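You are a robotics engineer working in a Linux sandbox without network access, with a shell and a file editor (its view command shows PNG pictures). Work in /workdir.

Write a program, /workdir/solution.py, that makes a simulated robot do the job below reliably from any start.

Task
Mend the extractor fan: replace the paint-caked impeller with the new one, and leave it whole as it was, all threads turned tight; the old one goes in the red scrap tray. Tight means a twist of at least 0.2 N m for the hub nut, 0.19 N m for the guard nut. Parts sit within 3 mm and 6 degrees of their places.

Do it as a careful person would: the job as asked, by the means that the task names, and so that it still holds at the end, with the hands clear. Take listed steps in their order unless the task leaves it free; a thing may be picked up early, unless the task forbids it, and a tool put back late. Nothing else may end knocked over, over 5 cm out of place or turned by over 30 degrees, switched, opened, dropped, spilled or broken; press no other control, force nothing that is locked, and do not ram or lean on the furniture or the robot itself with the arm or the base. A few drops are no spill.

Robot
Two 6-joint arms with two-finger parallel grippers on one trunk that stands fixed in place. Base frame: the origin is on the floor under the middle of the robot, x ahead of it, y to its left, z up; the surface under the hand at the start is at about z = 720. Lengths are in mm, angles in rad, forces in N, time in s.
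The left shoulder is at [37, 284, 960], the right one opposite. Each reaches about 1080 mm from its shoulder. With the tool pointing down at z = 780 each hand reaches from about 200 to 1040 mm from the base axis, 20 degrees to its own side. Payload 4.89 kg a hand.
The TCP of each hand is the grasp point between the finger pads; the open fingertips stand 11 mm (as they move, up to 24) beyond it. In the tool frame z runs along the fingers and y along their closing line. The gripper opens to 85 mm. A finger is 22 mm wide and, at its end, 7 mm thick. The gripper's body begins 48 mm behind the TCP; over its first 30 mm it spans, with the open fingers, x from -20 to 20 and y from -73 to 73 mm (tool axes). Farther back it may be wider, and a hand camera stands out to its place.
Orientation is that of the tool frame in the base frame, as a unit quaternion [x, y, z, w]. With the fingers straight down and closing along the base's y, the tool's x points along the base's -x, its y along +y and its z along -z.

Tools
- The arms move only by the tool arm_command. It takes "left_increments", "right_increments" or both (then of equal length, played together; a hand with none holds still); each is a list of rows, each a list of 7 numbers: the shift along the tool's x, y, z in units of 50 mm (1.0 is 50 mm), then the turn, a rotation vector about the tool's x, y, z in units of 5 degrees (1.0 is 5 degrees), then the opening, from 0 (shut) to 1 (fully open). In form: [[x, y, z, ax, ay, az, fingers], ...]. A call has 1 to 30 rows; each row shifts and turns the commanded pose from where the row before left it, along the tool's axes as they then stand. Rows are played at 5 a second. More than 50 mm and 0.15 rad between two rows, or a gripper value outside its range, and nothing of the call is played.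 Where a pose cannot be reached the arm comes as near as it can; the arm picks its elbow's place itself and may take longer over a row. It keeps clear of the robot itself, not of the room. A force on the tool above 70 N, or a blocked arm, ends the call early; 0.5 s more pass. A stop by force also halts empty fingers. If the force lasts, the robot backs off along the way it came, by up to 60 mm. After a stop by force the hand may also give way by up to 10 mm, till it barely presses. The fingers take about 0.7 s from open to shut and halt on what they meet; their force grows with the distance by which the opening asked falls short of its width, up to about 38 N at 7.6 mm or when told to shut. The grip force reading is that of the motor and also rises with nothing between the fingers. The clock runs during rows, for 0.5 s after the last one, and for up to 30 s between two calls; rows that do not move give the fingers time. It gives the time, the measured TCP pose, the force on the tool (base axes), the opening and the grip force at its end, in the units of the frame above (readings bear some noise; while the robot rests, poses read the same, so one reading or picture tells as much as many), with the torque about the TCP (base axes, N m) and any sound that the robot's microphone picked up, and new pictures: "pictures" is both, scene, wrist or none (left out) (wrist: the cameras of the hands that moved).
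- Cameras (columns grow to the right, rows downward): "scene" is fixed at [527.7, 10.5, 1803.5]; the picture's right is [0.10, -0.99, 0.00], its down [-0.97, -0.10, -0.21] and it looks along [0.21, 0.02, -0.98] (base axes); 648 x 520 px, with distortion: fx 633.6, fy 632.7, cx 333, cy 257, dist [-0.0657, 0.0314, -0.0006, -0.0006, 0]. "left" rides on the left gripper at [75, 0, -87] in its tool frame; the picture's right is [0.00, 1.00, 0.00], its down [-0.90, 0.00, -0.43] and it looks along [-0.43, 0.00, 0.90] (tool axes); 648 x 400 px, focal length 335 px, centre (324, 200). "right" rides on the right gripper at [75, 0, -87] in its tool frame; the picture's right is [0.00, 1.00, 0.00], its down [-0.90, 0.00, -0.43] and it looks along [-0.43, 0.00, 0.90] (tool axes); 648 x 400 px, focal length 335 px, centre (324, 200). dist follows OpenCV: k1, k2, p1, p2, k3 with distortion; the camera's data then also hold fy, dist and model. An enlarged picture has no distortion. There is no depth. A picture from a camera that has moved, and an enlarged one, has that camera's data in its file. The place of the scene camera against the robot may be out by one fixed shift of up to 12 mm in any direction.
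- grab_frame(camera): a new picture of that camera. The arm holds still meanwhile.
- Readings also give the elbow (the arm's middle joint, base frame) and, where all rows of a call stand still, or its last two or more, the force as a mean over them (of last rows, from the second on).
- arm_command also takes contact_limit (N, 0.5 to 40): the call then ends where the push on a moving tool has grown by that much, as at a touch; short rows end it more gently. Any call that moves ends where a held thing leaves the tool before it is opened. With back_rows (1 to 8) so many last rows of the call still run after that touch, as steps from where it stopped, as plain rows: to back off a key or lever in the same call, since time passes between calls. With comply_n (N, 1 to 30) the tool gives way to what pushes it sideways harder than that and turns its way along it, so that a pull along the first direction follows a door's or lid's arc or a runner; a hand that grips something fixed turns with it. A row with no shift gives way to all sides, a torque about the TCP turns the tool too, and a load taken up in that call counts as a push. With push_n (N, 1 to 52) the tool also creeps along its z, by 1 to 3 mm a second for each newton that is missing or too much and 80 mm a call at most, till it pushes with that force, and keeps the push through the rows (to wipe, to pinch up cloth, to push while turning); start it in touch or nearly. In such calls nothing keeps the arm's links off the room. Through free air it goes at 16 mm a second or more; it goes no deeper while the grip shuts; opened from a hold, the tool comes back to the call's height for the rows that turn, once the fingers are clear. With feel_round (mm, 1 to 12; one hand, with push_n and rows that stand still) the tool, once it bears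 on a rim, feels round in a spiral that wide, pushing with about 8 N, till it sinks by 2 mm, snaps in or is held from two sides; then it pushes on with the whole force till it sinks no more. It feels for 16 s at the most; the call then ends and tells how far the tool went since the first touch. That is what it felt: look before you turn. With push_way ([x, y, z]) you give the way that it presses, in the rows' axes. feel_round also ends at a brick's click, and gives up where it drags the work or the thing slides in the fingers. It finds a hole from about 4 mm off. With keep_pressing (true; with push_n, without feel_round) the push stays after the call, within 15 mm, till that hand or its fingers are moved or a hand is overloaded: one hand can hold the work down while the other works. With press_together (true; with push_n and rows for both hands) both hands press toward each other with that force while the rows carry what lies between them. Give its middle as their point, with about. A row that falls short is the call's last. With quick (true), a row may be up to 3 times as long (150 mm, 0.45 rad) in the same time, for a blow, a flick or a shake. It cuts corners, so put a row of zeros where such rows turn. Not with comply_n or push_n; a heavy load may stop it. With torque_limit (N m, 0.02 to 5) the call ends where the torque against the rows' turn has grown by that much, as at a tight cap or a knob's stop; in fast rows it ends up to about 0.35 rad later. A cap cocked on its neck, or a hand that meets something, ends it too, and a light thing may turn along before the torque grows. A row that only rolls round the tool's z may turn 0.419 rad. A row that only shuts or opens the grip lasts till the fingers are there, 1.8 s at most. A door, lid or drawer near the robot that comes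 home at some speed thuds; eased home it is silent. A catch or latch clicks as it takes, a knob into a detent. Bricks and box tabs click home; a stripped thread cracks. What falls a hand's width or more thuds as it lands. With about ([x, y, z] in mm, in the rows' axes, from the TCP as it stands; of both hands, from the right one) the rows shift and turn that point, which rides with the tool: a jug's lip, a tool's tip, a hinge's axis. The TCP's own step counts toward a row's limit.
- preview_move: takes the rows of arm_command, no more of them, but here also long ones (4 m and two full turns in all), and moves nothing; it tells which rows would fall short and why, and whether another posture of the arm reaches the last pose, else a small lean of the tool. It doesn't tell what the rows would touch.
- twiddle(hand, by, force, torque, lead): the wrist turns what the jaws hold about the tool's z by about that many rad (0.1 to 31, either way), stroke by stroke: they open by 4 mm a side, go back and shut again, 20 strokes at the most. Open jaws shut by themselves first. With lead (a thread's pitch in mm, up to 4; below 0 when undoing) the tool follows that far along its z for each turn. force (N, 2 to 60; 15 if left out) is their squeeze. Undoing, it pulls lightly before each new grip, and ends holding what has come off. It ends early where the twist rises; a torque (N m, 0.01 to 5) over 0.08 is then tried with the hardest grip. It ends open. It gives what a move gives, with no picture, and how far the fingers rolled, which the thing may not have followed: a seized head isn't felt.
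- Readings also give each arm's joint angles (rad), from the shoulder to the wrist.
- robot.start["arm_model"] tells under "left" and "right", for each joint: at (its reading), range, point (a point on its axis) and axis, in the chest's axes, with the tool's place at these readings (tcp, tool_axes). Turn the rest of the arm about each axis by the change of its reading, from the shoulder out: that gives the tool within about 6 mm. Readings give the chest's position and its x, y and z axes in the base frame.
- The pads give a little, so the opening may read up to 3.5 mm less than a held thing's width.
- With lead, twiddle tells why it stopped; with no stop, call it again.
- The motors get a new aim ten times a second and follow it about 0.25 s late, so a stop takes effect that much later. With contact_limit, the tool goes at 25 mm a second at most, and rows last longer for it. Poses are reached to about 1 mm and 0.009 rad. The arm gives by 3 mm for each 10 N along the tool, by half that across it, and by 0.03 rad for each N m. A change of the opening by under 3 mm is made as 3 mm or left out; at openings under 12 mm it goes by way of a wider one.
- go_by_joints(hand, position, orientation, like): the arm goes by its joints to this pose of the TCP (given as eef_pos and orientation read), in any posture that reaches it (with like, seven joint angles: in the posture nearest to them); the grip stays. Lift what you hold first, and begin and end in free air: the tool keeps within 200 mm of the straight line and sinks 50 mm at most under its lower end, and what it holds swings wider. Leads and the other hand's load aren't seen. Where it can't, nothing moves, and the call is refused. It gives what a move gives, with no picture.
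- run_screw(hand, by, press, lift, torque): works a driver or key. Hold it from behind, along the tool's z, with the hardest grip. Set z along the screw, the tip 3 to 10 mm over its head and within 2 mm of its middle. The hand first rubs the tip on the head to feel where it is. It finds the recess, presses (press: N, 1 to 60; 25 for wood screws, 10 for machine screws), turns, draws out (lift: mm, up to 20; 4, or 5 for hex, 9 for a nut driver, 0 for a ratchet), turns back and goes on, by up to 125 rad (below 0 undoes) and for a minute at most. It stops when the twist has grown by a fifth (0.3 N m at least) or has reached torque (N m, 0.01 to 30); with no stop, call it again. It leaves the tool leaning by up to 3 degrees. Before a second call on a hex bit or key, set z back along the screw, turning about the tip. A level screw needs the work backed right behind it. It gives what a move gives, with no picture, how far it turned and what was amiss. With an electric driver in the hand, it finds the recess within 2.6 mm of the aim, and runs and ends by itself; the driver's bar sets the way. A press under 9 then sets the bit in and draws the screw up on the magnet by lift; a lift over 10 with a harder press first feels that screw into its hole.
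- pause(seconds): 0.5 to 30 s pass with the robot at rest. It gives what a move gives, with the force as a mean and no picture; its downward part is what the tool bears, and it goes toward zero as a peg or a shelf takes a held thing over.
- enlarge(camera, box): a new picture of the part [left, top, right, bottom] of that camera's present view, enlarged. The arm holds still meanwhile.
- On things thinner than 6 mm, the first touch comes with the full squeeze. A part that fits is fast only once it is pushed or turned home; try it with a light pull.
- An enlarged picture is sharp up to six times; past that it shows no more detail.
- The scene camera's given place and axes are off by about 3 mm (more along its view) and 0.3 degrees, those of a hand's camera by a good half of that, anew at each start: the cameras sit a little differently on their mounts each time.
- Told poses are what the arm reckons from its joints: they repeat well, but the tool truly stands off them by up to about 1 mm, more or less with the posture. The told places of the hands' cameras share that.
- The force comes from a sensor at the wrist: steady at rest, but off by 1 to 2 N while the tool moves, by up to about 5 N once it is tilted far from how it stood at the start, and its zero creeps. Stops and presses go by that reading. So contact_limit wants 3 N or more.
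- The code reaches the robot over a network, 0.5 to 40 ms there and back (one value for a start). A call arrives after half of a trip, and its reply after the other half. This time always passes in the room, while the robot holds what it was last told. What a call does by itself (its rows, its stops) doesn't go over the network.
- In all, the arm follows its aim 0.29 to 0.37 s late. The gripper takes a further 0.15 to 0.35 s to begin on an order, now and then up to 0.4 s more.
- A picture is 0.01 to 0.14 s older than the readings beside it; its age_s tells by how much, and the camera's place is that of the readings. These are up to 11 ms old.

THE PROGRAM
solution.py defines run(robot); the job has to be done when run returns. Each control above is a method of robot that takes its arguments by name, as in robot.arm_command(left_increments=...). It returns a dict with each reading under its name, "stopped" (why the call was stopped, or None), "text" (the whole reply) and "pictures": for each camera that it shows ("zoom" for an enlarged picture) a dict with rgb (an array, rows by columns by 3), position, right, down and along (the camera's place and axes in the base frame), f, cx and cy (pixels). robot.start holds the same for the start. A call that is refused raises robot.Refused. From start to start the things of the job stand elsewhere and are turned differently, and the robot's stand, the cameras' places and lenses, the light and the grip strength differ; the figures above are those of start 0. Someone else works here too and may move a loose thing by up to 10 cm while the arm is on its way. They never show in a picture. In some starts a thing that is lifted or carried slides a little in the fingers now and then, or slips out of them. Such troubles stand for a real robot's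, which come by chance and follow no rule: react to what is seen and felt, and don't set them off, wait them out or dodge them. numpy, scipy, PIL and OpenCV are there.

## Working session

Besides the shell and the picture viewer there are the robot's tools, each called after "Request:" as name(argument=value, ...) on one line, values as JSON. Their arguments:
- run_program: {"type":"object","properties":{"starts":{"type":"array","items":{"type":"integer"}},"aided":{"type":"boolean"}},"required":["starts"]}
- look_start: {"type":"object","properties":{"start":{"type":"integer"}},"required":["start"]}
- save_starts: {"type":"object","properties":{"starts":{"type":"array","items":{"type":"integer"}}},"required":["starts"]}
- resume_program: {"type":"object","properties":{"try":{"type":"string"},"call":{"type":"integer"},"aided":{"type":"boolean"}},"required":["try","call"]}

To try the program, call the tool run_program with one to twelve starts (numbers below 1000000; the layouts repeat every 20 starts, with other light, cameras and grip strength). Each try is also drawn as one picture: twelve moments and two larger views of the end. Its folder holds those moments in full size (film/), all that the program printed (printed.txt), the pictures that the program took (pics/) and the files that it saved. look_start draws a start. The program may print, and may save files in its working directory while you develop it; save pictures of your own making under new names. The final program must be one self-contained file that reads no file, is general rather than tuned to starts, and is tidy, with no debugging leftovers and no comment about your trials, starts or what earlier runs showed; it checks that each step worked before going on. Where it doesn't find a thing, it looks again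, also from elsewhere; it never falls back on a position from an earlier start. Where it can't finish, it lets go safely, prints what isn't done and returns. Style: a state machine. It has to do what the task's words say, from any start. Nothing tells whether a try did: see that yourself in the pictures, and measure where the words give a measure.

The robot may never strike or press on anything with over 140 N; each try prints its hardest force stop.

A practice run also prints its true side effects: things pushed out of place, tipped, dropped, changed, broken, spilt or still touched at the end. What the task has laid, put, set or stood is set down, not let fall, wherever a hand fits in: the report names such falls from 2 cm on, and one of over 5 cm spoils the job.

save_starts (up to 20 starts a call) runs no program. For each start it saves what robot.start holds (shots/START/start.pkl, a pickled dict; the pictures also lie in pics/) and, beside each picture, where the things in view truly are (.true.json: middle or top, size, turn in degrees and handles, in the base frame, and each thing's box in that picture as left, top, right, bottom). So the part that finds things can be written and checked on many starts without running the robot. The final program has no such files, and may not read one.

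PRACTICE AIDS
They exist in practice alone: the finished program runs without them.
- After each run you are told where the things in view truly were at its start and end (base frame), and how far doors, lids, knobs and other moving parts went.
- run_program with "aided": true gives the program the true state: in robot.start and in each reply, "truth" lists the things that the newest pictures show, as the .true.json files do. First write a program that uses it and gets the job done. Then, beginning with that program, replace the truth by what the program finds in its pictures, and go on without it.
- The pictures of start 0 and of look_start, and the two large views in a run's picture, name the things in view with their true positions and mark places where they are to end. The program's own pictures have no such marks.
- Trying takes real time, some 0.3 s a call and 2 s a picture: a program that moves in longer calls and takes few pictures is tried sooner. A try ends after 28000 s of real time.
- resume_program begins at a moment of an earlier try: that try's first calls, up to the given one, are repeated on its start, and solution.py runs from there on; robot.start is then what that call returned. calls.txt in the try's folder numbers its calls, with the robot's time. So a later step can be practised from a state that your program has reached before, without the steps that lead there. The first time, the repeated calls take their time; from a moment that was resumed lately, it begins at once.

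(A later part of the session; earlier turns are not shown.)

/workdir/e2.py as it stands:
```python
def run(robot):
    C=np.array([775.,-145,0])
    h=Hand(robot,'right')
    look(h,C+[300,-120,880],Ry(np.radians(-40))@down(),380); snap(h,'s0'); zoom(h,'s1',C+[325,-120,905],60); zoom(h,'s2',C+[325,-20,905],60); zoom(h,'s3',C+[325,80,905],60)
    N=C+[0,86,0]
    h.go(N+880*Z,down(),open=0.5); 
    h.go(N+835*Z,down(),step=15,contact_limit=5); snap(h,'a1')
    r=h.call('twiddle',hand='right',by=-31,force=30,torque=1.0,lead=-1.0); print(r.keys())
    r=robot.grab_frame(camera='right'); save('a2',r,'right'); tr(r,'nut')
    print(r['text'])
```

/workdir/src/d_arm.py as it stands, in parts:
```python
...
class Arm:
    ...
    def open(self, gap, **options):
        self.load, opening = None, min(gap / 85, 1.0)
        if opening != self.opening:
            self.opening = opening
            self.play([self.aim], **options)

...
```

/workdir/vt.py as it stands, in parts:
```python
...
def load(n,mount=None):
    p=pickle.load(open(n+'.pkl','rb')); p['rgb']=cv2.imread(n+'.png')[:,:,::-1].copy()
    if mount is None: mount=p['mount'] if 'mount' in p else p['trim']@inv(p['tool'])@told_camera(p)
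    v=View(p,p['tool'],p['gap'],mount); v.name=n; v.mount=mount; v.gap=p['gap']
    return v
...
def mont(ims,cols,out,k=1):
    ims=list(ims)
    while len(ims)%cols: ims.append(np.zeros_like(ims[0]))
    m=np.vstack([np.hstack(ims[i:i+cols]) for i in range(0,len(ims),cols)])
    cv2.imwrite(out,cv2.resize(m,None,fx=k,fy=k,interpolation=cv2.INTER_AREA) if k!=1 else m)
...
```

```bash
cd /workdir && sed -n 555,700p runs/022_start49/log.txt | cut -c1-230; cat vt.py
```

```text
  #497 r lift<put_aside             t=772.1 n2 [774.7 -92.9 872.7] e [ 0.  -0.2 -0.5] [ 0. -0. -0.] F [-0.8, 0.0, -0.8] Tz 0.0 gap 28.1 j6 15 
            T hub nut (774.0, -93.0, 851.0, 177.0, 0)
  #498 r travel<put_aside           t=775.8 n15 [ 507.2 -203.7  767.8] e [ 0.6 -0.7  0.5] [-0.   0.1  0.1] F [-0.3, 0.2, -0.4] Tz -0.01 gap 28.1 j6 10 
            T hub nut (507.0, -204.0, 746.0, 177.0, 0)
  #499 r lower<put_aside            t=778.7 n12 [ 506.3 -203.9  750. ] e [-0.9 -0.2  4.7] [0. 0. 0.] F [-0.3, 0.5, 0.8] Tz 0.03 gap 28.1 j6 10 stopped in row 12 (right hand): the force on the tool changed by as much as was asked; 
            T hub nut (506.0, -204.0, 728.0, 177.0, 0)
  #500 r open<release               t=780.2 n1 [ 506.3 -203.9  750. ] e [0. 0. 0.] [0. 0. 0.] F [-0.3, 0.4, 0.1] Tz 0.04 gap 48.9 j6 10 
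  #501 r release<put_aside          t=781.1 n1 [ 506.3 -204.1  779.9] e [-0.1 -0.2 -0.1] [ 0.  -0.1  0. ] F [-1.1, -0.1, -0.4] Tz 0.02 gap 48.9 j6 10 
  #502 r open<release               t=782.4 n1 [ 506.3 -204.1  779.9] e [-0.1 -0.2 -0.1] [ 0.  -0.1  0. ] F [-1.5, 0.2, -0.6] Tz 0.01 gap 68.9 j6 10 
  #503 r release<recover            t=783.2 n1 [ 506.6 -203.5  809.6] e [ 0.1  0.4 -0.4] [ 0.  -0.1  0.1] F [-0.3, 0.7, -0.2] Tz 0.0 gap 68.9 j6 10 
== STATE tighten the hub nut call 503 real 924
  #504 r travel<visit_housing       t=786.5 n13 [777.2 -94.1 892.6] e [ 0.5  0.4 -0.1] [-0.   0.1  0.2] F [-0.3, 0.4, -0.3] Tz -0.02 gap 68.9 j6 14 
      fit follow_housing<visit_housing BASE_PLATE v [78] [776.65 -94.   727.71   0.   -89.93] d [-0.08  0.48 -0.  ] stray 0.66 share 1.00
  #507 r open<measure               t=789.1 n1 [777.  -94.  892.2] e [-0.2  0.1 -0.4] [-0.  -0.1 -0.6] F [-0.6, 0.7, -0.3] Tz 0.0 gap 45.5 j6 15 
  #508 r travel<measure             t=792.3 n13 [ 505.8 -204.   804.4] e [-1.   1.1 -0.3] [-0.3 -0.1 -0.5] F [0.0, 0.7, 0.3] Tz 0.0 gap 45.5 j6 -69 
  #511 r measure<pick               t=796.2 n10 [ 507.1 -204.8  804.3] e [ 0.3  0.3 -0.4] [ 0.1 -0.   0.2] F [-0.2, 0.1, 0.7] Tz 0.02 gap 45.5 j6 10 
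      search HUB_NUT v 79 near [ 506.4  -205.43  720.43] best [ 507.7  -204.13  720.43    0.    -89.39] [0.85 0.2  0.15 0.15] 0.0s
      search HUB_NUT v 80 near [ 506.4  -205.43  720.43] best [ 507.7  -203.48  720.43    0.    -89.39] [0.88 0.2  0.16 0.14] 0.0s
      fit measure<pick HUB_NUT v [79, 80] [ 508.03 -203.48  720.4     0.8   -89.39] d [0.12 0.11 0.78] stray 0.85 share 0.82
  #514 r pick<put_on_nut            t=798.6 n3 [ 508.6 -202.8  765.7] e [ 0.6  0.7 -0.5] [0.2 0.1 0.1] F [-0.3, 0.1, 1.0] Tz 0.02 gap 45.5 j6 10 
  #515 r pick<put_on_nut            t=800.3 n5 [ 508.8 -202.7  749.7] e [ 0.8  0.8 -0. ] [0.2 0.  0.1] F [-0.7, 0.6, 0.6] Tz 0.02 gap 45.5 j6 10 
      fit pick<put_on_nut HUB_NUT v [81] [ 507.63 -203.5   720.38    0.06  -89.39] d [-0.4  -0.02 -0.02] stray 0.41 share 0.87
  #518 r open<shut_on               t=803.3 n1 [ 508.8 -202.7  749.7] e [0.8 0.8 0. ] [0.2 0.  0.1] F [-0.4, 0.5, 0.5] Tz 0.02 gap 28.1 j6 10 
            T hub nut (506.0, -203.0, 728.0, 177.0, 0)
  #519 r open<regrip                t=804.8 n1 [ 508.8 -202.7  749.7] e [0. 0. 0.] [-0.  0. -0.] F [-1.0, 0.8, 0.6] Tz 0.01 gap 38.7 j6 10 
  #520 r regrip<pick                t=805.7 n1 [ 508.8 -202.7  749.7] e [ 0.  0. -0.] [0.2 0.  0. ] F [-0.8, 1.0, 0.4] Tz 0.03 gap 38.7 j6 10 
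  #521 r regrip<pick                t=807.2 n4 [ 508.8 -202.7  749.7] e [0. 0. 0.] [-0.   0.3  0. ] F [0.2, 0.9, 0.3] Tz 0.0 gap 38.7 j6 -80 
  #522 r open<shut_on               t=808.6 n1 [ 508.8 -202.7  749.8] e [0.  0.  0.1] [-0.   0.2  0. ] F [0.6, 0.7, 0.8] Tz 0.01 gap 28.1 j6 -80 
            T hub nut (508.0, -203.0, 728.0, 176.0, 0)
      fit pick<put_on_nut HUB_NUT v [82] [ 510.25 -202.17  720.4     0.06    0.01] d [ 1.45  0.53 -0.01] stray 1.55 share 0.82
  #525 r is_fast<unscrew            t=812.2 n9 [ 509.  -202.7  757.6] e [ 0.2  0.  -0.2] [ 0. -0. -0.] F [-0.6, 0.5, -0.4] Tz 0.01 gap 28.1 j6 -80 
            T hub nut (509.0, -203.0, 736.0, 176.0, 0)
  #526 r lift<bring_to_seat         t=813.3 n2 [ 508.9 -203.   766.4] e [ 0.1 -0.3 -0.7] [-0.   0.2  0. ] F [-0.3, 0.8, 0.2] Tz 0.0 gap 28.1 j6 -80 
            T hub nut (508.0, -203.0, 745.0, 176.0, 0)
  #528 r travel<bring_to_seat       t=816.9 n16 [ 658.1 -141.1  860.3] e [-116.7  -47.6    0.2] [-0.1  0.1 39.4] F [-0.4, 0.1, 0.2] Tz -0.01 gap 0.0 j6 -26 
            T hub nut (546.0, -149.0, 728.0, 90.0, 180)
!! SETBACK tighten the hub nut : Setback('the hub nut slipped out of the fingers')
  #529 r open<release               t=818.6 n1 [ 658.1 -141.1  860.3] e [ 0.   0.1 -0.1] [ 0.1 -0.2  0. ] F [-0.4, 0.3, 0.5] Tz -0.01 gap 44.7 j6 -26 
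  #530 r release<recover            t=819.5 n1 [ 658.4 -141.   890.6] e [0.2 0.1 0.2] [ 0.1 -0.2  0. ] F [-0.8, 0.9, 0.3] Tz 0.02 gap 44.7 j6 -26 
== STATE tighten the hub nut call 530 real 957
  #531 r travel<visit_housing       t=821.5 n7 [777.1 -94.5 892.3] e [ 0.4 -0.  -0.4] [-0.1  0.1 -0. ] F [-1.1, 0.3, -0.2] Tz 0.02 gap 44.7 j6 15 
      fit follow_housing<visit_housing BASE_PLATE v [83] [776.85 -93.89 727.71   0.   -89.81] d [ 0.13  0.59 -0.  ] stray 1.02 share 1.00
  #534 r open<measure               t=823.5 n1 [777.1 -94.5 892.4] e [0.  0.  0.1] [ 0.  -0.1  0.1] F [-1.2, 0.7, -0.2] Tz 0.02 gap 44.7 j6 15 
  #535 r travel<measure             t=826.6 n12 [ 659.4 -142.   915.3] e [-0.3 -0.4  0. ] [ 0.1 -0.2  0.2] F [0.3, 0.0, 0.8] Tz 0.01 gap 44.7 j6 -67 
  #538 r measure<pick               t=830.5 n11 [ 659.8 -141.1  915.1] e [ 0.1  0.5 -0.2] [ 0.3  0.1 -0.2] F [-0.1, 0.5, -0.1] Tz -0.01 gap 44.7 j6 13 
      search HUB_NUT v 84 near [ 659.33 -142.17  831.  ] best [ 663.88 -140.87  831.      0.    -50.75] [0.1  0.09 0.08 0.04] 0.0s
      search HUB_NUT v 85 near [ 659.33 -142.17  831.  ] best [ 671.03 -131.12  831.      0.    -50.75] [0.14 0.12 0.11 0.1 ] 0.0s
      fit measure<pick HUB_NUT v [84, 85] [ 667.57 -135.52  827.01    2.12  -50.75] d [-0.16 -0.63 -1.59] stray 1.72 share 0.17
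  #541 r open<find                  t=833.1 n1 [ 659.8 -141.   915.1] e [ 0.1  0.6 -0.2] [ 0.3  0.1 -0.1] F [-0.2, 0.2, 0.2] Tz 0.0 gap 84.8 j6 13 
  #542 r travel<find                t=834.8 n5 [ 595.8 -141.3  906.1] e [ 0.5  0.9 -0.6] [ 0.   0.3 -0.1] F [-0.2, -0.1, -0.3] Tz 0.03 gap 84.8 j6 15 
      search HUB_NUT v 86 near [ 659.33 -142.17  723.71] best [ 546.88 -148.02  723.71    0.    -50.75] [0.93 0.24 0.23 0.22] 0.0s
      fit recognise<find HUB_NUT v [86] [ 546.02 -147.86  727.64    0.51  -50.75] d [-0.86  0.16  3.93] stray 4.05 share 1.00
  #545 r open<measure               t=837.4 n1 [ 595.9 -141.4  906.1] e [ 0.1 -0.1  0. ] [-0.1  0.   0. ] F [-0.4, 0.2, -0.5] Tz 0.03 gap 45.5 j6 15 
  #546 r travel<measure             t=840.7 n13 [ 545.  -147.8  812.1] e [-0.3  0.1  0.2] [ 0.3 -0.3 -0.3] F [-0.2, 0.0, 0.7] Tz 0.01 gap 45.5 j6 -64 
  #549 r measure<pick               t=844.4 n10 [ 545.  -148.   812.2] e [-0.3 -0.1  0.3] [-0.4  0.1 -0. ] F [-0.7, 0.4, 0.3] Tz 0.02 gap 45.5 j6 16 
      search HUB_NUT v 87 near [ 546.02 -147.86  727.64] best [ 546.02 -153.71  727.64    0.    -50.75] [0.71 0.19 0.19 0.15] 0.0s
      search HUB_NUT v 88 near [ 546.02 -147.86  727.64] best [ 543.42 -148.51  727.64    0.    -50.75] [0.72 0.26 0.15 0.13] 0.0s
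      fit measure<pick HUB_NUT v [87, 88] [ 547.5  -148.28  715.45    0.68  -50.75] d [ 0.17  0.66 -2.7 ] stray 2.78 share 0.74
  #552 r pick<put_on_nut            t=847.0 n4 [ 547.4 -148.5  761.3] e [-0.1 -0.2  0.1] [-0.1  0.1  0.1] F [-0.3, 0.5, 0.1] Tz 0.03 gap 45.5 j6 15 
  #553 r pick<put_on_nut            t=848.7 n5 [ 547.6 -149.1  744.8] e [ 0.1 -0.8  0.1] [-0.1  0.1  0.1] F [-0.8, 0.5, 0.5] Tz 0.02 gap 45.5 j6 15 
      fit pick<put_on_nut HUB_NUT v [89] [ 547.19 -148.1   715.45    0.04  -50.76] d [-0.31  0.18  0.  ] stray 0.36 share 0.77
  #556 r open<shut_on               t=851.2 n1 [ 547.7 -149.1  744.7] e [ 0.2 -0.8  0. ] [-0.1  0.1  0.1] F [-0.9, 0.6, 0.5] Tz 0.02 gap 28.1 j6 15 
  #557 r open<regrip                t=852.5 n1 [ 547.7 -149.1  744.8] e [0.  0.  0.1] [ 0. -0. -0.] F [-0.9, 0.4, 0.9] Tz 0.01 gap 38.7 j6 15 
  #558 r regrip<pick                t=853.4 n1 [ 547.7 -149.1  744.8] e [0.  0.  0.1] [-0.1  0.1  0. ] F [-0.9, 0.6, 0.5] Tz 0.02 gap 38.7 j6 15 
  #559 r regrip<pick                t=854.9 n4 [ 547.6 -149.2  744.7] e [-0.1 -0.1  0. ] [-0.2 -0.   0.2] F [-0.5, 0.0, 0.6] Tz 0.03 gap 38.7 j6 -75 
  #560 r open<shut_on               t=856.4 n1 [ 547.6 -149.2  744.7] e [-0.1 -0.1  0. ] [-0.2 -0.   0.2] F [-0.7, 0.4, 0.7] Tz 0.02 gap 28.1 j6 -75 
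            T hub nut (547.0, -149.0, 728.0, 90.0, 180)
      fit pick<put_on_nut HUB_NUT v [90] [ 547.46 -150.12  715.44    0.03   -0.  ] d [-0.24 -1.02 -0.01] stray 1.05 share 0.67
  #563 r is_fast<unscrew            t=859.9 n9 [ 547.6 -149.1  752.8] e [0.  0.1 0.1] [-0. -0.  0.] F [-0.2, 0.8, 0.0] Tz -0.03 gap 28.1 j6 -75 
            T hub nut (547.0, -149.0, 736.0, 90.0, 180)
  #564 r lift<bring_to_seat         t=861.2 n3 [ 548.2 -148.5  766.7] e [ 0.6  0.7 -0.3] [-0.  0.  0.] F [-0.3, -0.3, -0.6] Tz 0.01 gap 28.1 j6 -75 
            T hub nut (548.0, -149.0, 750.0, 90.0, 180)
  #565 r travel<bring_to_seat       t=865.1 n16 [776.7 -95.4 860.2] e [ 0.6 -0.3  0.2] [ 0.  -0.1 -0.3] F [-0.5, 0.6, 0.2] Tz 0.0 gap 28.1 j6 15 
            T hub nut (776.0, -95.0, 843.0, -1.0, 180)
      fit follow_housing<bring_to_seat BASE_PLATE v [91] [776.53 -94.1  727.71   0.   -89.95] d [-0.19  0.38  0.  ] stray 0.60 share 1.00
      fit bring_to_seat<start_thread HUB_NUT v [92] [776.68 -95.45 830.94   0.27 -90.67] d [ 0.85 -0.1   0.  ] stray 0.86 share 0.73
  #570 r roll_to<start_thread       t=869.5 n8 [776.6 -95.4 860.3] e [-0.1  0.   0.1] [ 0.1 -0.1 -0.2] F [-0.1, 0.1, -0.1] Tz 0.0 gap 28.1 j6 -157 
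            T hub nut (776.0, -95.0, 843.0, 171.0, 180)
  #571 r settle<line_up             t=871.0 n4 [775.3 -95.  820.2] e [0.  0.  0.2] [ 0.1 -0.1  0.2] F [-0.1, -0.2, 0.2] Tz 0.01 gap 28.1 j6 -158 
            T hub nut (775.0, -95.0, 803.0, 171.0, 180)
  #572 r settle<line_up             t=872.1 n2 [775.4 -94.9 820.4] e [0.1 0.1 0.4] [ 0.1 -0.1  0.2] F [-0.6, 0.3, -0.1] Tz 0.0 gap 28.1 j6 -158 
            T hub nut (775.0, -95.0, 804.0, 171.0, 180)
  #573 r settle<line_up             t=873.2 n2 [775.5 -94.9 820. ] e [0.2 0.1 0. ] [ 0.1 -0.1  0.2] F [0.3, -0.2, 0.2] Tz 0.02 gap 28.1 j6 -158 
            T hub nut (775.0, -95.0, 803.0, 171.0, 180)
  #574 r settle<line_up             t=874.0 n1 [775.5 -94.9 820. ] e [0.2 0.1 0. ] [ 0.1 -0.1  0.2] F [0.1, -0.3, 0.8] Tz 0.02 gap 28.1 j6 -158 
  #575 r start_thread<put_on_nut    t=875.7 n5 [775.4 -95.  813. ] e [0.1 0.  0. ] [-0.  -0.1  0.2] F [-0.3, 0.0, 0.2] Tz 0.01 gap 28.1 j6 -158 
            T hub nut (775.0, -95.0, 796.0, 171.0, 180)
  #576 r start_thread<put_on_nut    t=876.8 n2 [775.2 -95.  859.8] e [-0.1  0.  -0.2] [-0.3  0.3  0.2] F [-0.7, 0.1, 0.3] Tz -0.01 gap 28.1 j6 -157 
            T hub nut (775.0, -95.0, 843.0, 171.0, 180)
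  #577 r roll_to<start_thread       t=877.7 n1 [775.3 -94.9 859.8] e [ 0.   0.1 -0.2] [-0.3  0.1  0. ] F [0.0, 0.2, -0.3] Tz -0.03 gap 28.1 j6 -157 
  #578 r settle<line_up             t=879.2 n4 [776.8 -94.5 820.2] e [0.3 0.5 0.2] [-0.3  0.1  0. ] F [0.0, 0.0, 0.4] Tz 0.0 gap 28.1 j6 -157 
            T hub nut (776.0, -95.0, 803.0, 171.0, 180)
  #579 r settle<line_up             t=880.2 n2 [776.4 -94.5 819.8] e [-0.1  0.5 -0.2] [-0.3  0.1  0. ] F [-0.8, 0.3, 0.6] Tz 0.01 gap 28.1 j6 -157 
  #580 r settle<line_up             t=881.3 n2 [775.6 -95.3 819.8] e [-0.9 -0.3 -0.2] [ 0.1 -0.2  0. ] F [-1.2, 0.0, 0.4] Tz 0.01 gap 28.1 j6 -158 
            T hub nut (775.0, -95.0, 803.0, 171.0, 180)
  #581 r settle<line_up             t=882.2 n1 [775.9 -95.5 820.1] e [-0.6 -0.5  0.1] [ 0.1 -0.2  0. ] F [-0.8, -0.2, 0.4] Tz 0.0 gap 28.1 j6 -158 
            T hub nut (776.0, -95.0, 803.0, 171.0, 180)
  #582 r start_thread<put_on_nut    t=883.9 n5 [775.9 -95.3 813.1] e [-0.6 -0.3  0.1] [ 0.1 -0.2  0. ] F [0.3, 0.5, -0.4] Tz 0.03 gap 28.1 j6 -158 
            T hub nut (776.0, -95.0, 796.0, 171.0, 180)
  #583 r start_thread<put_on_nut    t=885.0 n2 [776.  -95.1 859.5] e [-0.5 -0.1 -0.5] [0.1 0.3 0. ] F [-0.9, 0.0, -0.2] Tz 0.01 gap 28.1 j6 -158 
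            T hub nut (776.0, -95.0, 843.0, 171.0, 179)
  #584 r roll_to<start_thread       t=885.9 n1 [776.4 -95.2 860.1] e [-0.1 -0.2  0.1] [0.1 0.3 0.2] F [-0.9, -0.1, 0.3] Tz -0.01 gap 28.1 j6 -158 
            T hub nut (776.0, -95.0, 843.0, 171.0, 180)
  #585 r settle<line_up             t=887.3 n4 [774.4 -95.3 820.2] e [ 0.3 -0.3  0.2] [0.2 0.2 0.2] F [-0.6, 0.4, 0.0] Tz 0.01 gap 28.1 j6 -158 
            T hub nut (774.0, -95.0, 803.0, 171.0, 180)
  #586 r settle<line_up             t=888.4 n2 [774.2 -95.2 819.7] e [ 0.1 -0.2 -0.3] [-0.1  0.  -0.1] F [-0.5, 0.0, -0.2] Tz 0.01 gap 28.1 j6 -157 
  #587 r settle<line_up             t=889.5 n2 [774.2 -95.2 820. ] e [ 0.1 -0.2  0. ] [-0.  -0.  -0.1] F [-0.4, 0.4, -0.2] Tz 0.02 gap 28.1 j6 -157 
  #588 r settle<line_up             t=890.4 n1 [774.3 -95.2 820. ] e [ 0.2 -0.2  0. ] [-0.  -0.  -0.1] F [-0.2, 0.1, -0.3] Tz 0.01 gap 28.1 j6 -157 
  #589 r start_thread<put_on_nut    t=892.0 n5 [774.2 -95.1 812.5] e [ 0.1 -0.1 -0.5] [-0.  -0.  -0.1] F [-0.3, -0.7, 0.3] Tz 0.04 gap 28.1 j6 -157 
            T hub nut (774.0, -95.0, 796.0, 171.0, 180)
  #590 r start_thread<put_on_nut    t=893.1 n2 [774.2 -95.2 859.5] e [ 0.1 -0.2 -0.5] [-0.  -0.  -0.1] F [-0.6, -0.4, 0.3] Tz 0.02 gap 28.1 j6 -157 
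            T hub nut (774.0, -95.0, 843.0, 171.0, 180)
  #591 r roll_to<start_thread       t=894.0 n1 [774.2 -95.1 859.4] e [ 0.1 -0.1 -0.6] [-0. -0. -0.] F [-1.1, -0.8, 0.7] Tz 0.0 gap 28.1 j6 -158 
            T hub nut (774.0, -95.0, 843.0, 172.0, 180)
  #592 r settle<line_up             t=895.5 n4 [775.3 -94.4 820.3] e [ 0.  -0.6  0.3] [-0. -0. -0.] F [-0.3, -0.6, 0.2] Tz 0.03 gap 28.1 j6 -158 
            T hub nut (775.0, -94.0, 804.0, 172.0, 180)
  #593 r settle<line_up             t=896.6 n2 [774.9 -93.7 819.8] e [-0.4  0.1 -0.2] [-0. -0. -0.] F [-0.7, -0.7, 1.0] Tz 0.02 gap 28.1 j6 -158 
            T hub nut (775.0, -94.0, 803.0, 172.0, 180)
  #594 r settle<line_up             t=897.7 n2 [775.  -93.7 819.8] e [-0.3  0.1 -0.2] [-0. -0. -0.] F [-0.5, 0.2, 0.4] Tz 0.03 gap 28.1 j6 -158 
  #595 r settle<line_up             t=898.5 n1 [775.  -93.6 819.9] e [-0.3  0.2 -0.1] [-0. -0. -0.] F [-0.4, -0.2, 0.6] Tz 0.03 gap 28.1 j6 -158 
  #596 r start_thread<put_on_nut    t=900.2 n5 [774.9 -93.8 813.2] e [-0.4  0.   0.2] [-0.1  0.  -0. ] F [0.0, -0.7, 0.6] Tz 0.03 gap 28.1 j6 -158 
            T hub nut (775.0, -94.0, 796.0, 172.0, 180)
  #597 r start_thread<put_on_nut    t=901.3 n2 [774.8 -93.7 859.8] e [-0.5  0.1 -0.2] [-0. -0. -0.] F [-0.3, 0.4, -0.1] Tz 0.0 gap 28.1 j6 -158 
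            T hub nut (774.0, -94.0, 843.0, 172.0, 180)
  #598 r roll_to<start_thread       t=902.2 n1 [774.9 -93.7 859.7] e [-0.4  0.1 -0.3] [-0. -0.  0.] F [-0.2, 0.4, 0.2] Tz 0.0 gap 28.1 j6 -158 
            T hub nut (775.0, -94.0, 843.0, 172.0, 180)
  #599 r settle<line_up             t=903.7 n4 [775.5 -95.7 820.2] e [0.2 0.5 0.2] [-0. -0.  0.] F [-1.1, -0.6, 0.6] Tz 0.02 gap 28.1 j6 -158 
            T hub nut (775.0, -96.0, 803.0, 172.0, 180)
  #600 r settle<line_up             t=904.8 n2 [775.  -96.  820.4] e [-0.3  0.2  0.4] [-0. -0.  0.] F [-0.2, -0.1, 0.7] Tz 0.03 gap 28.1 j6 -158 
            T hub nut (775.0, -96.0, 804.0, 172.0, 180)
  #601 r settle<line_up             t=905.8 n2 [775.1 -95.9 820.1] e [-0.2  0.3  0.1] [-0. -0.  0.] F [-1.1, -0.4, 0.2] Tz 0.02 gap 28.1 j6 -158 
            T hub nut (775.0, -96.0, 803.0, 172.0, 180)
  #602 r settle<line_up             t=906.7 n1 [775.1 -96.  819.5] e [-0.2  0.2 -0.5] [-0. -0.  0.] F [-1.2, -0.2, -0.4] Tz 0.03 gap 28.1 j6 -158 
  #603 r start_thread<put_on_nut    t=908.4 n5 [775.6 -96.8 812.8] e [ 0.3 -0.6 -0.2] [-0. -0.  0.] F [-0.5, 0.1, 0.1] Tz 0.02 gap 28.1 j6 -158 
            T hub nut (775.0, -97.0, 796.0, 172.0, 180)
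  #604 r start_thread<put_on_nut    t=909.5 n2 [775.5 -96.8 860.2] e [ 0.2 -0.6  0.2] [-0. -0.  0.] F [-0.2, 0.4, -0.3] Tz -0.02 gap 28.1 j6 -158 
            T hub nut (775.0, -97.0, 843.0, 172.0, 180)
  #605 r roll_to<start_thread       t=910.4 n1 [775.5 -96.8 860.1] e [ 0.2 -0.6  0.1] [-0.  -0.  -0.2] F [-0.2, 0.3, -0.1] Tz 0.0 gap 28.1 j6 -157 
            T hub nut (775.0, -97.0, 843.0, 171.0, 180)
  #606 r settle<line_up             t=911.9 n4 [775.3 -95.6 819.7] e [ 0.  -0.6 -0.3] [-0.  -0.  -0.2] F [-1.1, 0.4, 0.7] Tz 0.0 gap 28.1 j6 -157 
            T hub nut (775.0, -95.0, 803.0, 171.0, 180)
  #607 r settle<line_up             t=912.9 n2 [775.3 -95.6 819.7] e [ 0.  -0.6 -0.3] [-0.  -0.  -0.2] F [-0.4, 1.1, 0.6] Tz 0.01 gap 28.1 j6 -157 
  #608 r settle<line_up             t=914.0 n2 [774.9 -95.1 820.2] e [-0.4 -0.1  0.2] [-0.  -0.  -0.2] F [-0.4, 0.1, 0.3] Tz 0.02 gap 28.1 j6 -157 
  #609 r settle<line_up             t=914.9 n1 [774.9 -95.1 820.2] e [-0.4 -0.1  0.2] [-0.  -0.   0.3] F [-0.5, -0.2, 1.0] Tz 0.04 gap 28.1 j6 -158 
            T hub nut (775.0, -95.0, 804.0, 172.0, 180)
  #610 r start_thread<put_on_nut    t=916.6 n5 [774.9 -94.9 813. ] e [-0.4  0.1  0. ] [-0.  -0.   0.3] F [-0.3, 0.0, 0.9] Tz 0.05 gap 28.1 j6 -158 
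import pickle,glob,time,os
for f in ('a_geometry','b_shapes','c_vision'): exec(open(f'/workdir/src/{f}.py').read())
np.set_printoptions(suppress=True,precision=2,linewidth=200)
def load(n,mount=None):
    p=pickle.load(open(n+'.pkl','rb')); p['rgb']=cv2.imread(n+'.png')[:,:,::-1].copy()
    if mount is None: mount=p['mount'] if 'mount' in p else p['trim']@inv(p['tool'])@told_camera(p)
    v=View(p,p['tool'],p['gap'],mount); v.name=n; v.mount=mount; v.gap=p['gap']
    return v
def fits(run):
    out=[]; f=open(run+'/fits.pkl','rb')
    while True:
        try: out.append(pickle.load(f))
        except EOFError: return out
def draw(v,items,k=1):
    im=v.rgb[:,:,::-1].copy(); im[v.open<.5]+=(40,0,40); im=np.clip(im,0,255).astype('u1'); im=cv2.resize(im,None,fx=k,fy=k,interpolation=cv2.INTER_CUBIC)
    for sh,pose in items:
        e=sh.edges[sh.shown_to(place(inv(pose)@v.camera))]
        for u in v.project(apply(pose,e[:,:3])): cv2.circle(im,tuple(((u+.5)*k-.5).round().astype(int).tolist()),1,(0,255,255),-1)
    cv2.putText(im,v.name[-18:],(5,16),0,.5,(255,255,0),1)
    return im
def mont(ims,cols,out,k=1):
    ims=list(ims)
    while len(ims)%cols: ims.append(np.zeros_like(ims[0]))
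    m=np.vstack([np.hstack(ims[i:i+cols]) for i in range(0,len(ims),cols)])
    cv2.imwrite(out,cv2.resize(m,None,fx=k,fy=k,interpolation=cv2.INTER_AREA) if k!=1 else m)
def six(P): return np.r_[place(P),tilt(P),heading(P)]
```

```bash
cd /workdir && cat > /tmp/m1.py <<'E'
exec(open('/workdir/vt.py').read())
R='runs/022_start49/v/'
ims=[cv2.resize(cv2.imread(R+'%03d.png'%n),(648,400)) for n in (79,80,81,87,88,89,86,83)]
mont(ims,2,'/tmp/a.png')
E
python3 /tmp/m1.py; grep -n "true\|hub nut\|guard nut" runs/022_start49/printed.txt | head; ls runs/022_start49; python3 - <<'E'
import json,glob
f=sorted(glob.glob('/workdir/shots/0/*.true.json')+glob.glob('/workdir/shots/0/pics/*.true.json'))
print(f)
for o in json.load(open(f[-1])): print(o)
E
```

```text
1:While trying to take off the hub nut: the hub nut slipped out of the fingers.
2:While trying to tighten the hub nut: the hub nut slid in the fingers.
3:While trying to tighten the hub nut: the hub nut slid in the fingers.
4:While trying to tighten the hub nut: the hub nut slipped out of the fingers.
5:While trying to tighten the hub nut: the hub nut does not catch its thread.
6:While trying to tighten the hub nut: the hub nut does not catch its thread.
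7:While trying to tighten the hub nut: the hub nut does not catch its thread.
8:Not done: tighten the hub nut, put on the guard, tighten the first guard nut, tighten the second guard nut, take the hands away.
calls.txt
film
film.png
fits.pkl
log.txt
pics
printed.txt
solution.py
v
['/workdir/shots/0/pics/000_left.true.json', '/workdir/shots/0/pics/000_right.true.json', '/workdir/shots/0/pics/000_scene.true.json']
time_s
things
```

View /tmp/a.png

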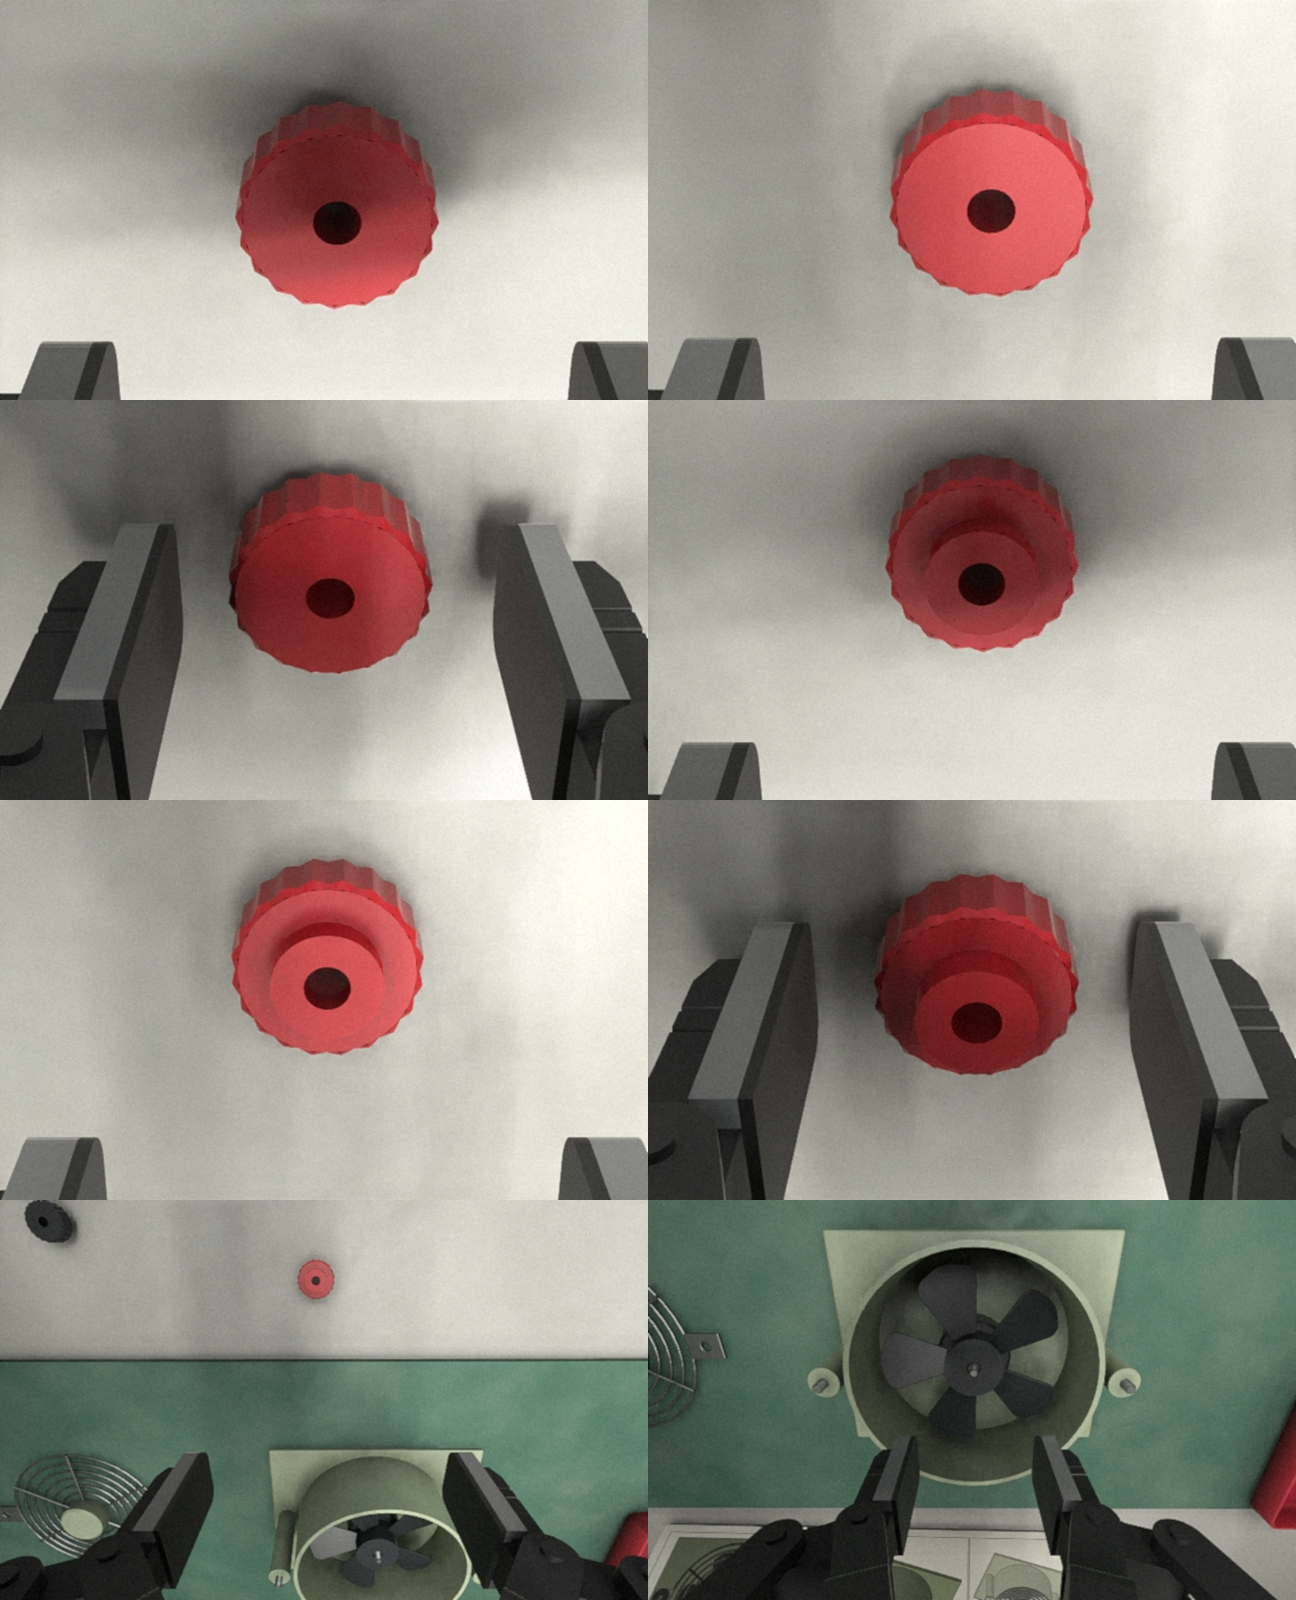

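```bash
cd /workdir && ls runs/022_start49/film | head -20; cat exp/e2.py | head -60; python3 - <<'E'
import json
d=json.load(open('/workdir/shots/0/pics/000_scene.true.json'))
for o in d['things']: print(o)
E
grep -n "state_0530" -r runs/022_start49/v -l; ls runs/022_start49/v/state*
```

```text
00_0s.png
01_35s.png
02_85s.png
03_126s.png
04_177s.png
05_277s.png
06_381s.png
07_590s.png
08_692s.png
09_810s.png
10_996s.png
11_1146s.png
import numpy as np
from scipy.spatial.transform import Rotation as R
np.set_printoptions(suppress=True, precision=2, linewidth=200)
def run(robot):
    S = {}
    def show(tag, r):
        S['r'] = r
        q = R.from_quat(r['right_orientation']).as_matrix()
        t = [(o['centre'][2], o.get('yaw')) for o in r.get('truth') or [] if o['name'] in ('hub nut',)]
        print(tag, 't=%.1f' % r['clock'], r['right_eef_pos'], np.degrees(q[:2, 2]), 'F', r['right_contact_force'], 'Tz', r['right_wrist_torque'][2], 'gap', r['right_finger_gap'],
              'j6 %.0f' % np.degrees(r['right_joint angles'][-1]), (r['stopped'] or '')[:40], t)
        return r
    def cmd(tag, rows, **o):
        try: return show(tag + str(list(o)), robot.arm_command(right_increments=rows, pictures='none', **o))
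        except robot.Refused as e: print('REFUSED', tag, e)
    def roll(a, g, dz=0, **o):
        n = int(abs(a) / 23) + 1
        z = np.diff(np.linspace(0, dz, n + 1).round(1))
        return cmd('roll %d' % a, [[0, 0, float(d) / 50, 0, 0, a / n / 5, g] for d in z], **o)
    j6 = lambda: np.degrees(S['r']['right_joint angles'][-1])
    G = 39 / 85
    show('start', robot.start)
    if not roll(315, 0, .9, push_n=5, comply_n=1): roll(315, 0, .9, push_n=5)
    for k in range(2): cmd('pull', [[0, 0, -1 / 50, 0, 0, 0, 0]] * 8, contact_limit=4)
    def regrip():
        z = S['r']['right_eef_pos'][2]
        cmd('open', [[0] * 6 + [G]])
        roll(45 * np.trunc(1.02 * (-157.5 - j6()) / 45), G, S['r']['right_eef_pos'][2] - z)
        cmd('shut', [[0] * 6 + [0]], comply_n=1)
    for k in range(9):
        regrip()
        r = roll(315, 0, .9, comply_n=1, torque_limit=.12) or roll(315, 0, .9, torque_limit=.12)
        if r['stopped']: break
    regrip()
    T = [0, 0]
    while len(T) < 20 and np.mean(T[-3:]) < .3:
        T.append(roll(4, 0)['right_wrist_torque'][2])
    cmd('open', [[0] * 6 + [G]])
    show('pause', robot.pause(seconds=10))
    cmd('shut', [[0] * 6 + [0]], comply_n=1)
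    for k in range(12): roll(-3, 0)
{'name': 'new impeller', 'centre': [703.0, 179.0, 740.0], 'size': [118.0, 121.0, 24.0], 'yaw': 105.0, 'tilt': 0, 'foot_top_z': [728.0, 752.0], 'box': [217, 248, 287, 318]}
{'name': 'fan guard', 'centre': [825.0, -95.0, 811.0], 'size': [196.0, 148.0, 18.0], 'yaw': -90.0, 'tilt': 0, 'foot_top_z': [802.0, 820.0], 'box': [363, 175, 482, 263]}
{'name': 'hub nut', 'centre': [825.0, -95.0, 788.0], 'size': [28.0, 28.0, 16.0], 'yaw': -90.0, 'tilt': 0, 'foot_top_z': [780.0, 796.0]}
{'name': 'guard nut', 'centre': [825.0, -9.0, 813.0], 'size': [26.0, 26.0, 16.0], 'yaw': -90.0, 'tilt': 0, 'foot_top_z': [805.0, 821.0], 'box': [363, 203, 379, 220]}
{'name': 'guard nut', 'centre': [825.0, -181.0, 813.0], 'size': [26.0, 26.0, 16.0], 'yaw': -90.0, 'tilt': 0, 'foot_top_z': [805.0, 821.0], 'box': [468, 213, 485, 231]}
{'name': 'paint-caked impeller', 'centre': [825.0, -98.0, 768.0], 'size': [118.0, 121.0, 24.0], 'yaw': -90.0, 'tilt': 0, 'foot_top_z': [756.0, 780.0], 'box': [385, 190, 456, 260]}
{'name': 'fan scrap', 'top': [903.0, 251.0, 732.0], 'size': [159.0, 159.0], 'yaw': -90.0}
{'name': 'fan housing', 'centre': [825.0, -95.0, 770.0], 'size': [200.0, 160.0, 83.0], 'yaw': -90.0, 'tilt': 0, 'foot_top_z': [728.0, 811.0], 'box': [355, 177, 478, 281]}
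{'name': 'red scrap tray', 'centre': [903.0, 251.0, 743.0], 'size': [165.0, 165.0, 30.0], 'yaw': -90.0, 'tilt': 0, 'foot_top_z': [728.0, 758.0], 'box': [171, 115, 277, 216]}
{'name': 'extractor fan board', 'centre': [825.0, -95.0, 724.0], 'size': [860.0, 330.0, 8.0], 'yaw': -90.0, 'tilt': 0, 'foot_top_z': [720.0, 728.0], 'box': [162, 128, 659, 349]}
runs/022_start49/v/state_0000.pkl
runs/022_start49/v/state_0001.pkl
runs/022_start49/v/state_0025.pkl
runs/022_start49/v/state_0037.pkl
runs/022_start49/v/state_0112.pkl
runs/022_start49/v/state_0186.pkl
runs/022_start49/v/state_0208.pkl
runs/022_start49/v/state_0282.pkl
runs/022_start49/v/state_0320.pkl
runs/022_start49/v/state_0342.pkl
runs/022_start49/v/state_0375.pkl
runs/022_start49/v/state_0393.pkl
runs/022_start49/v/state_0431.pkl
runs/022_start49/v/state_0467.pkl
runs/022_start49/v/state_0503.pkl
runs/022_start49/v/state_0530.pkl
runs/022_start49/v/state_0621.pkl
runs/022_start49/v/state_0701.pkl
```

View /workdir/runs/022_start49/film.png

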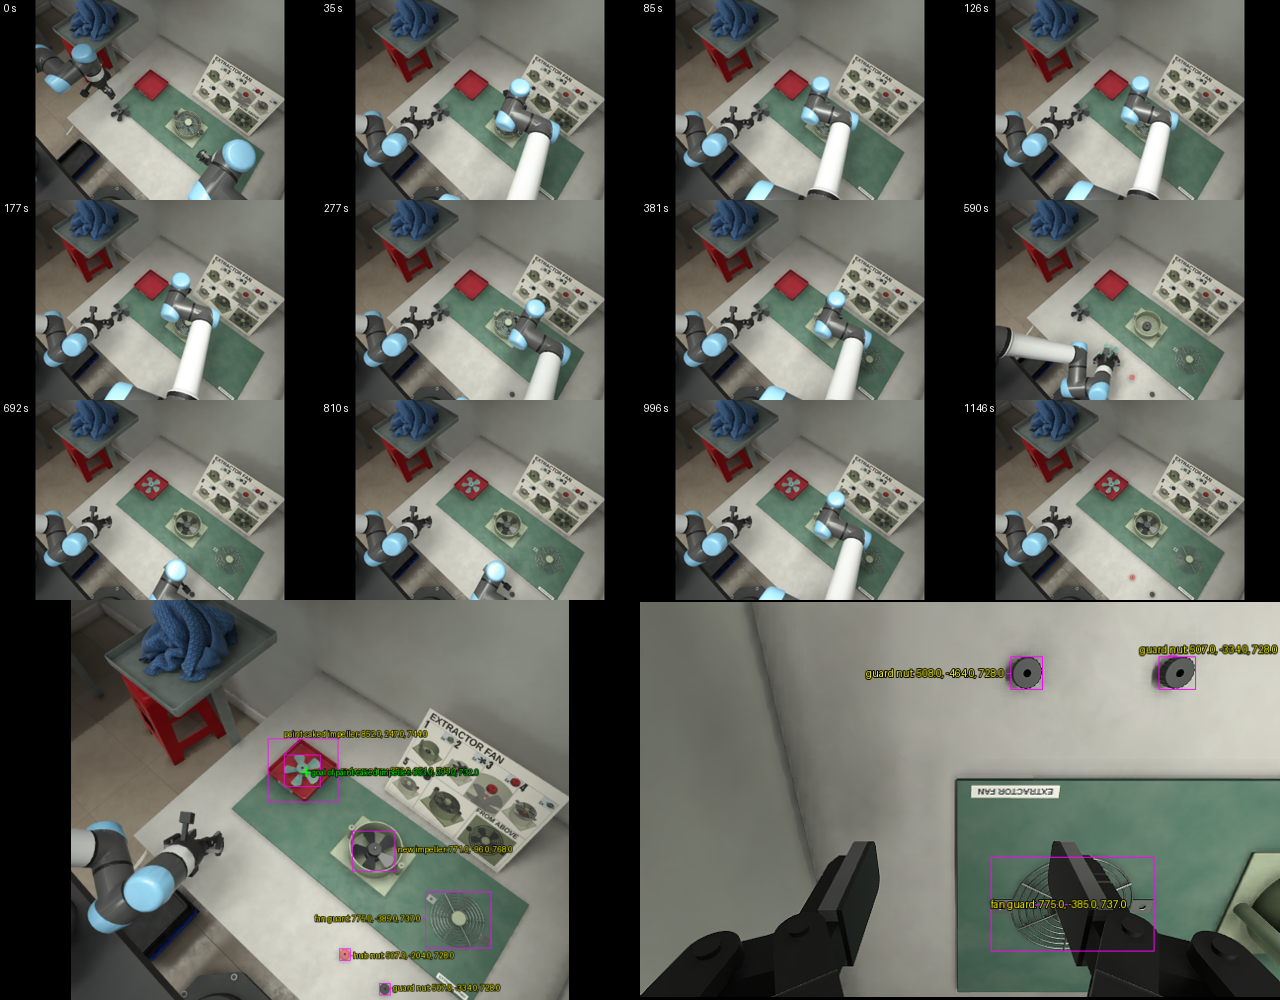

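```bash
cd /workdir && grep -n "TRAY\|scrap tray" runs/022_start42/log.txt | cut -c1-230; echo; for s in 41 42 45 46 47 48 49 50 51 52 53 54; do echo "$s: $(grep -c 'settle<line_up' runs/022_start$s/log.txt) $(grep 'lower<put_on' runs/022_start$s/log.txt | awk '{print $1}' | tr '\n' ' ') | $(grep 'recognise<scrap' runs/022_start$s/log.txt | sed 's/.*share//' | tr '\n' ' ') | gaps $(grep 'shut_on' runs/022_start$s/log.txt | sed 's/.*gap \([0-9.]*\).*/\1/' | uniq -c | awk '{printf "%sx%s ", $1, $2}' | cut -c1-200)"; done
```

```text
7:            T red scrap tray (903.0, 251.0, 743.0, -90.0, 0)
424:== STATE put the old impeller in the scrap tray call 374 real 720
427:      search TRAY v 51 near [886.34 224.55 727.85] best [902.34 250.55 727.85   0.     0.  ] [0.97 0.6  0.55 0.48] 0.1s
428:      fit recognise<find TRAY v [51] [902.34 250.52 728.81   0.44   0.12] d [ 0.   -0.03  0.96] stray 1.79 share 0.91
445:      search TRAY v 56 near [902.34 250.52 728.81] best [904.34 250.52 728.81   0.     0.12] [0.93 0.4  0.36 0.35] 0.1s
446:      fit recognise<scrap_old_impeller TRAY v [56] [903.97 250.66 728.68   0.16  -0.07] d [-0.37  0.15 -0.13] stray 0.75 share 1.00
447:!! SETBACK put the old impeller in the scrap tray : Setback('the scrap tray has moved')
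458:== STATE put the old impeller in the scrap tray call 403 real 755
461:      search TRAY v 57 near [886.34 224.55 727.85] best [902.34 250.55 727.85   0.     0.  ] [0.97 0.58 0.54 0.49] 0.1s
462:      fit recognise<find TRAY v [57] [902.26 250.09 728.88   0.48   0.12] d [-0.07 -0.46  1.03] stray 2.03 share 0.90
479:      search TRAY v 62 near [902.26 250.09 728.88] best [902.26 250.09 728.88   0.     0.12] [0.94 0.4  0.37 0.33] 0.1s
480:      fit recognise<scrap_old_impeller TRAY v [62] [902.69 250.58 728.11   1.44  -0.38] d [ 0.43  0.48 -0.77] stray 3.33 share 0.83
481:      fit recognise<scrap_old_impeller TRAY v [62] [895.06 343.1  728.7    0.03 -40.54] d [-1.2   1.01 -0.17] stray 3.16 share 0.04
482:!! SETBACK put the old impeller in the scrap tray : Setback('the scrap tray has moved')
494:== STATE put the old impeller in the scrap tray call 432 real 795
497:      search TRAY v 63 near [886.34 224.55 727.85] best [902.34 250.55 727.85   0.     0.  ] [0.98 0.59 0.56 0.48] 0.1s
498:      fit recognise<find TRAY v [63] [902.44 250.5  728.6    0.42   0.07] d [ 0.1  -0.05  0.74] stray 1.56 share 0.90
515:      search TRAY v 68 near [902.44 250.5  728.6 ] best [904.44 250.5  728.6    0.     0.07] [0.94 0.39 0.36 0.34] 0.1s
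516:      fit recognise<scrap_old_impeller TRAY v [68] [903.73 250.96 728.69   0.18  -0.03] d [-0.71  0.46  0.1 ] stray 1.05 share 1.00

41: 16 #481 #794 #795  |  1.00  | gaps 16x25.9 1x25.6 1x25.2 1x40.0 8x28.1 2x25.9 1x38.2 1x37.1 1x36.0 1x37.4 1x36.7 6x25.9 2x27.4 2x28.1 1x26.3 7x25.9 1x40.0 3x25.9 7x24.1 2x25.2 2x24.8 1x24.5 1x24.1 1x24.5 5x24.1 
42: 12 #512 #780  |  1.00  0.83  0.04  1.00  | gaps 16x26.0 1x40.0 8x28.1 2x27.6 1x38.0 1x35.2 2x36.9 1x35.2 1x38.0 1x37.6 8x27.6 6x28.1 2x27.6 1x40.0 4x26.0 8x24.0 
45: 4 #416 #417  |  1.00  | gaps 16x26.0 1x40.0 8x28.0 1x38.0 3x37.2 1x35.2 8x28.0 4x26.0 
46: 4 #395  |  1.00  | gaps 16x25.9 1x40.0 8x28.1 1x37.9 1x37.2 1x35.2 1x37.2 12x28.1 
47: 8 #395 #396 #401 #402  |  0.86  | gaps 16x25.9 1x40.0 8x28.1 1x38.1 2x37.4 1x35.1 12x28.1 
48: 12 #383 #654  |  0.98  | gaps 16x26.1 1x40.0 8x28.1 1x38.0 1x37.1 1x38.0 1x36.8 17x28.1 1x40.0 12x26.1 
49: 76 #421 #422  |  0.98  | gaps 16x26.0 1x40.0 10x28.1 1x38.0 1x37.2 2x37.7 10x28.1 1x26.8 1x26.5 
50: 16 #384 #385 #529  |  0.79  | gaps 16x25.9 1x40.0 8x28.0 1x38.1 1x37.1 1x36.5 1x37.6 8x28.0 1x40.0 4x25.9 8x24.0 
51: 20 #382 #583  |  0.96  | gaps 16x26.0 1x40.0 8x28.1 1x38.0 1x37.3 1x35.6 1x36.3 13x28.1 1x40.0 20x26.0 
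52: 4 #384  |  1.00  | gaps 16x26.1 1x39.9 8x27.9 1x38.1 1x37.2 1x35.7 1x37.2 12x27.9 
53: 4 #382  |  0.98  | gaps 16x26.0 1x40.1 8x27.9 1x38.0 1x37.2 1x38.0 1x36.9 12x27.9 
54: 4 #428 #429  |  1.00  | gaps 16x26.0 1x40.0 8x27.9 1x38.0 1x37.2 1x38.0 1x37.6 1x36.8 2x27.9 1x27.2 1x26.8 1x25.6 5x26.0 2x25.6 
```

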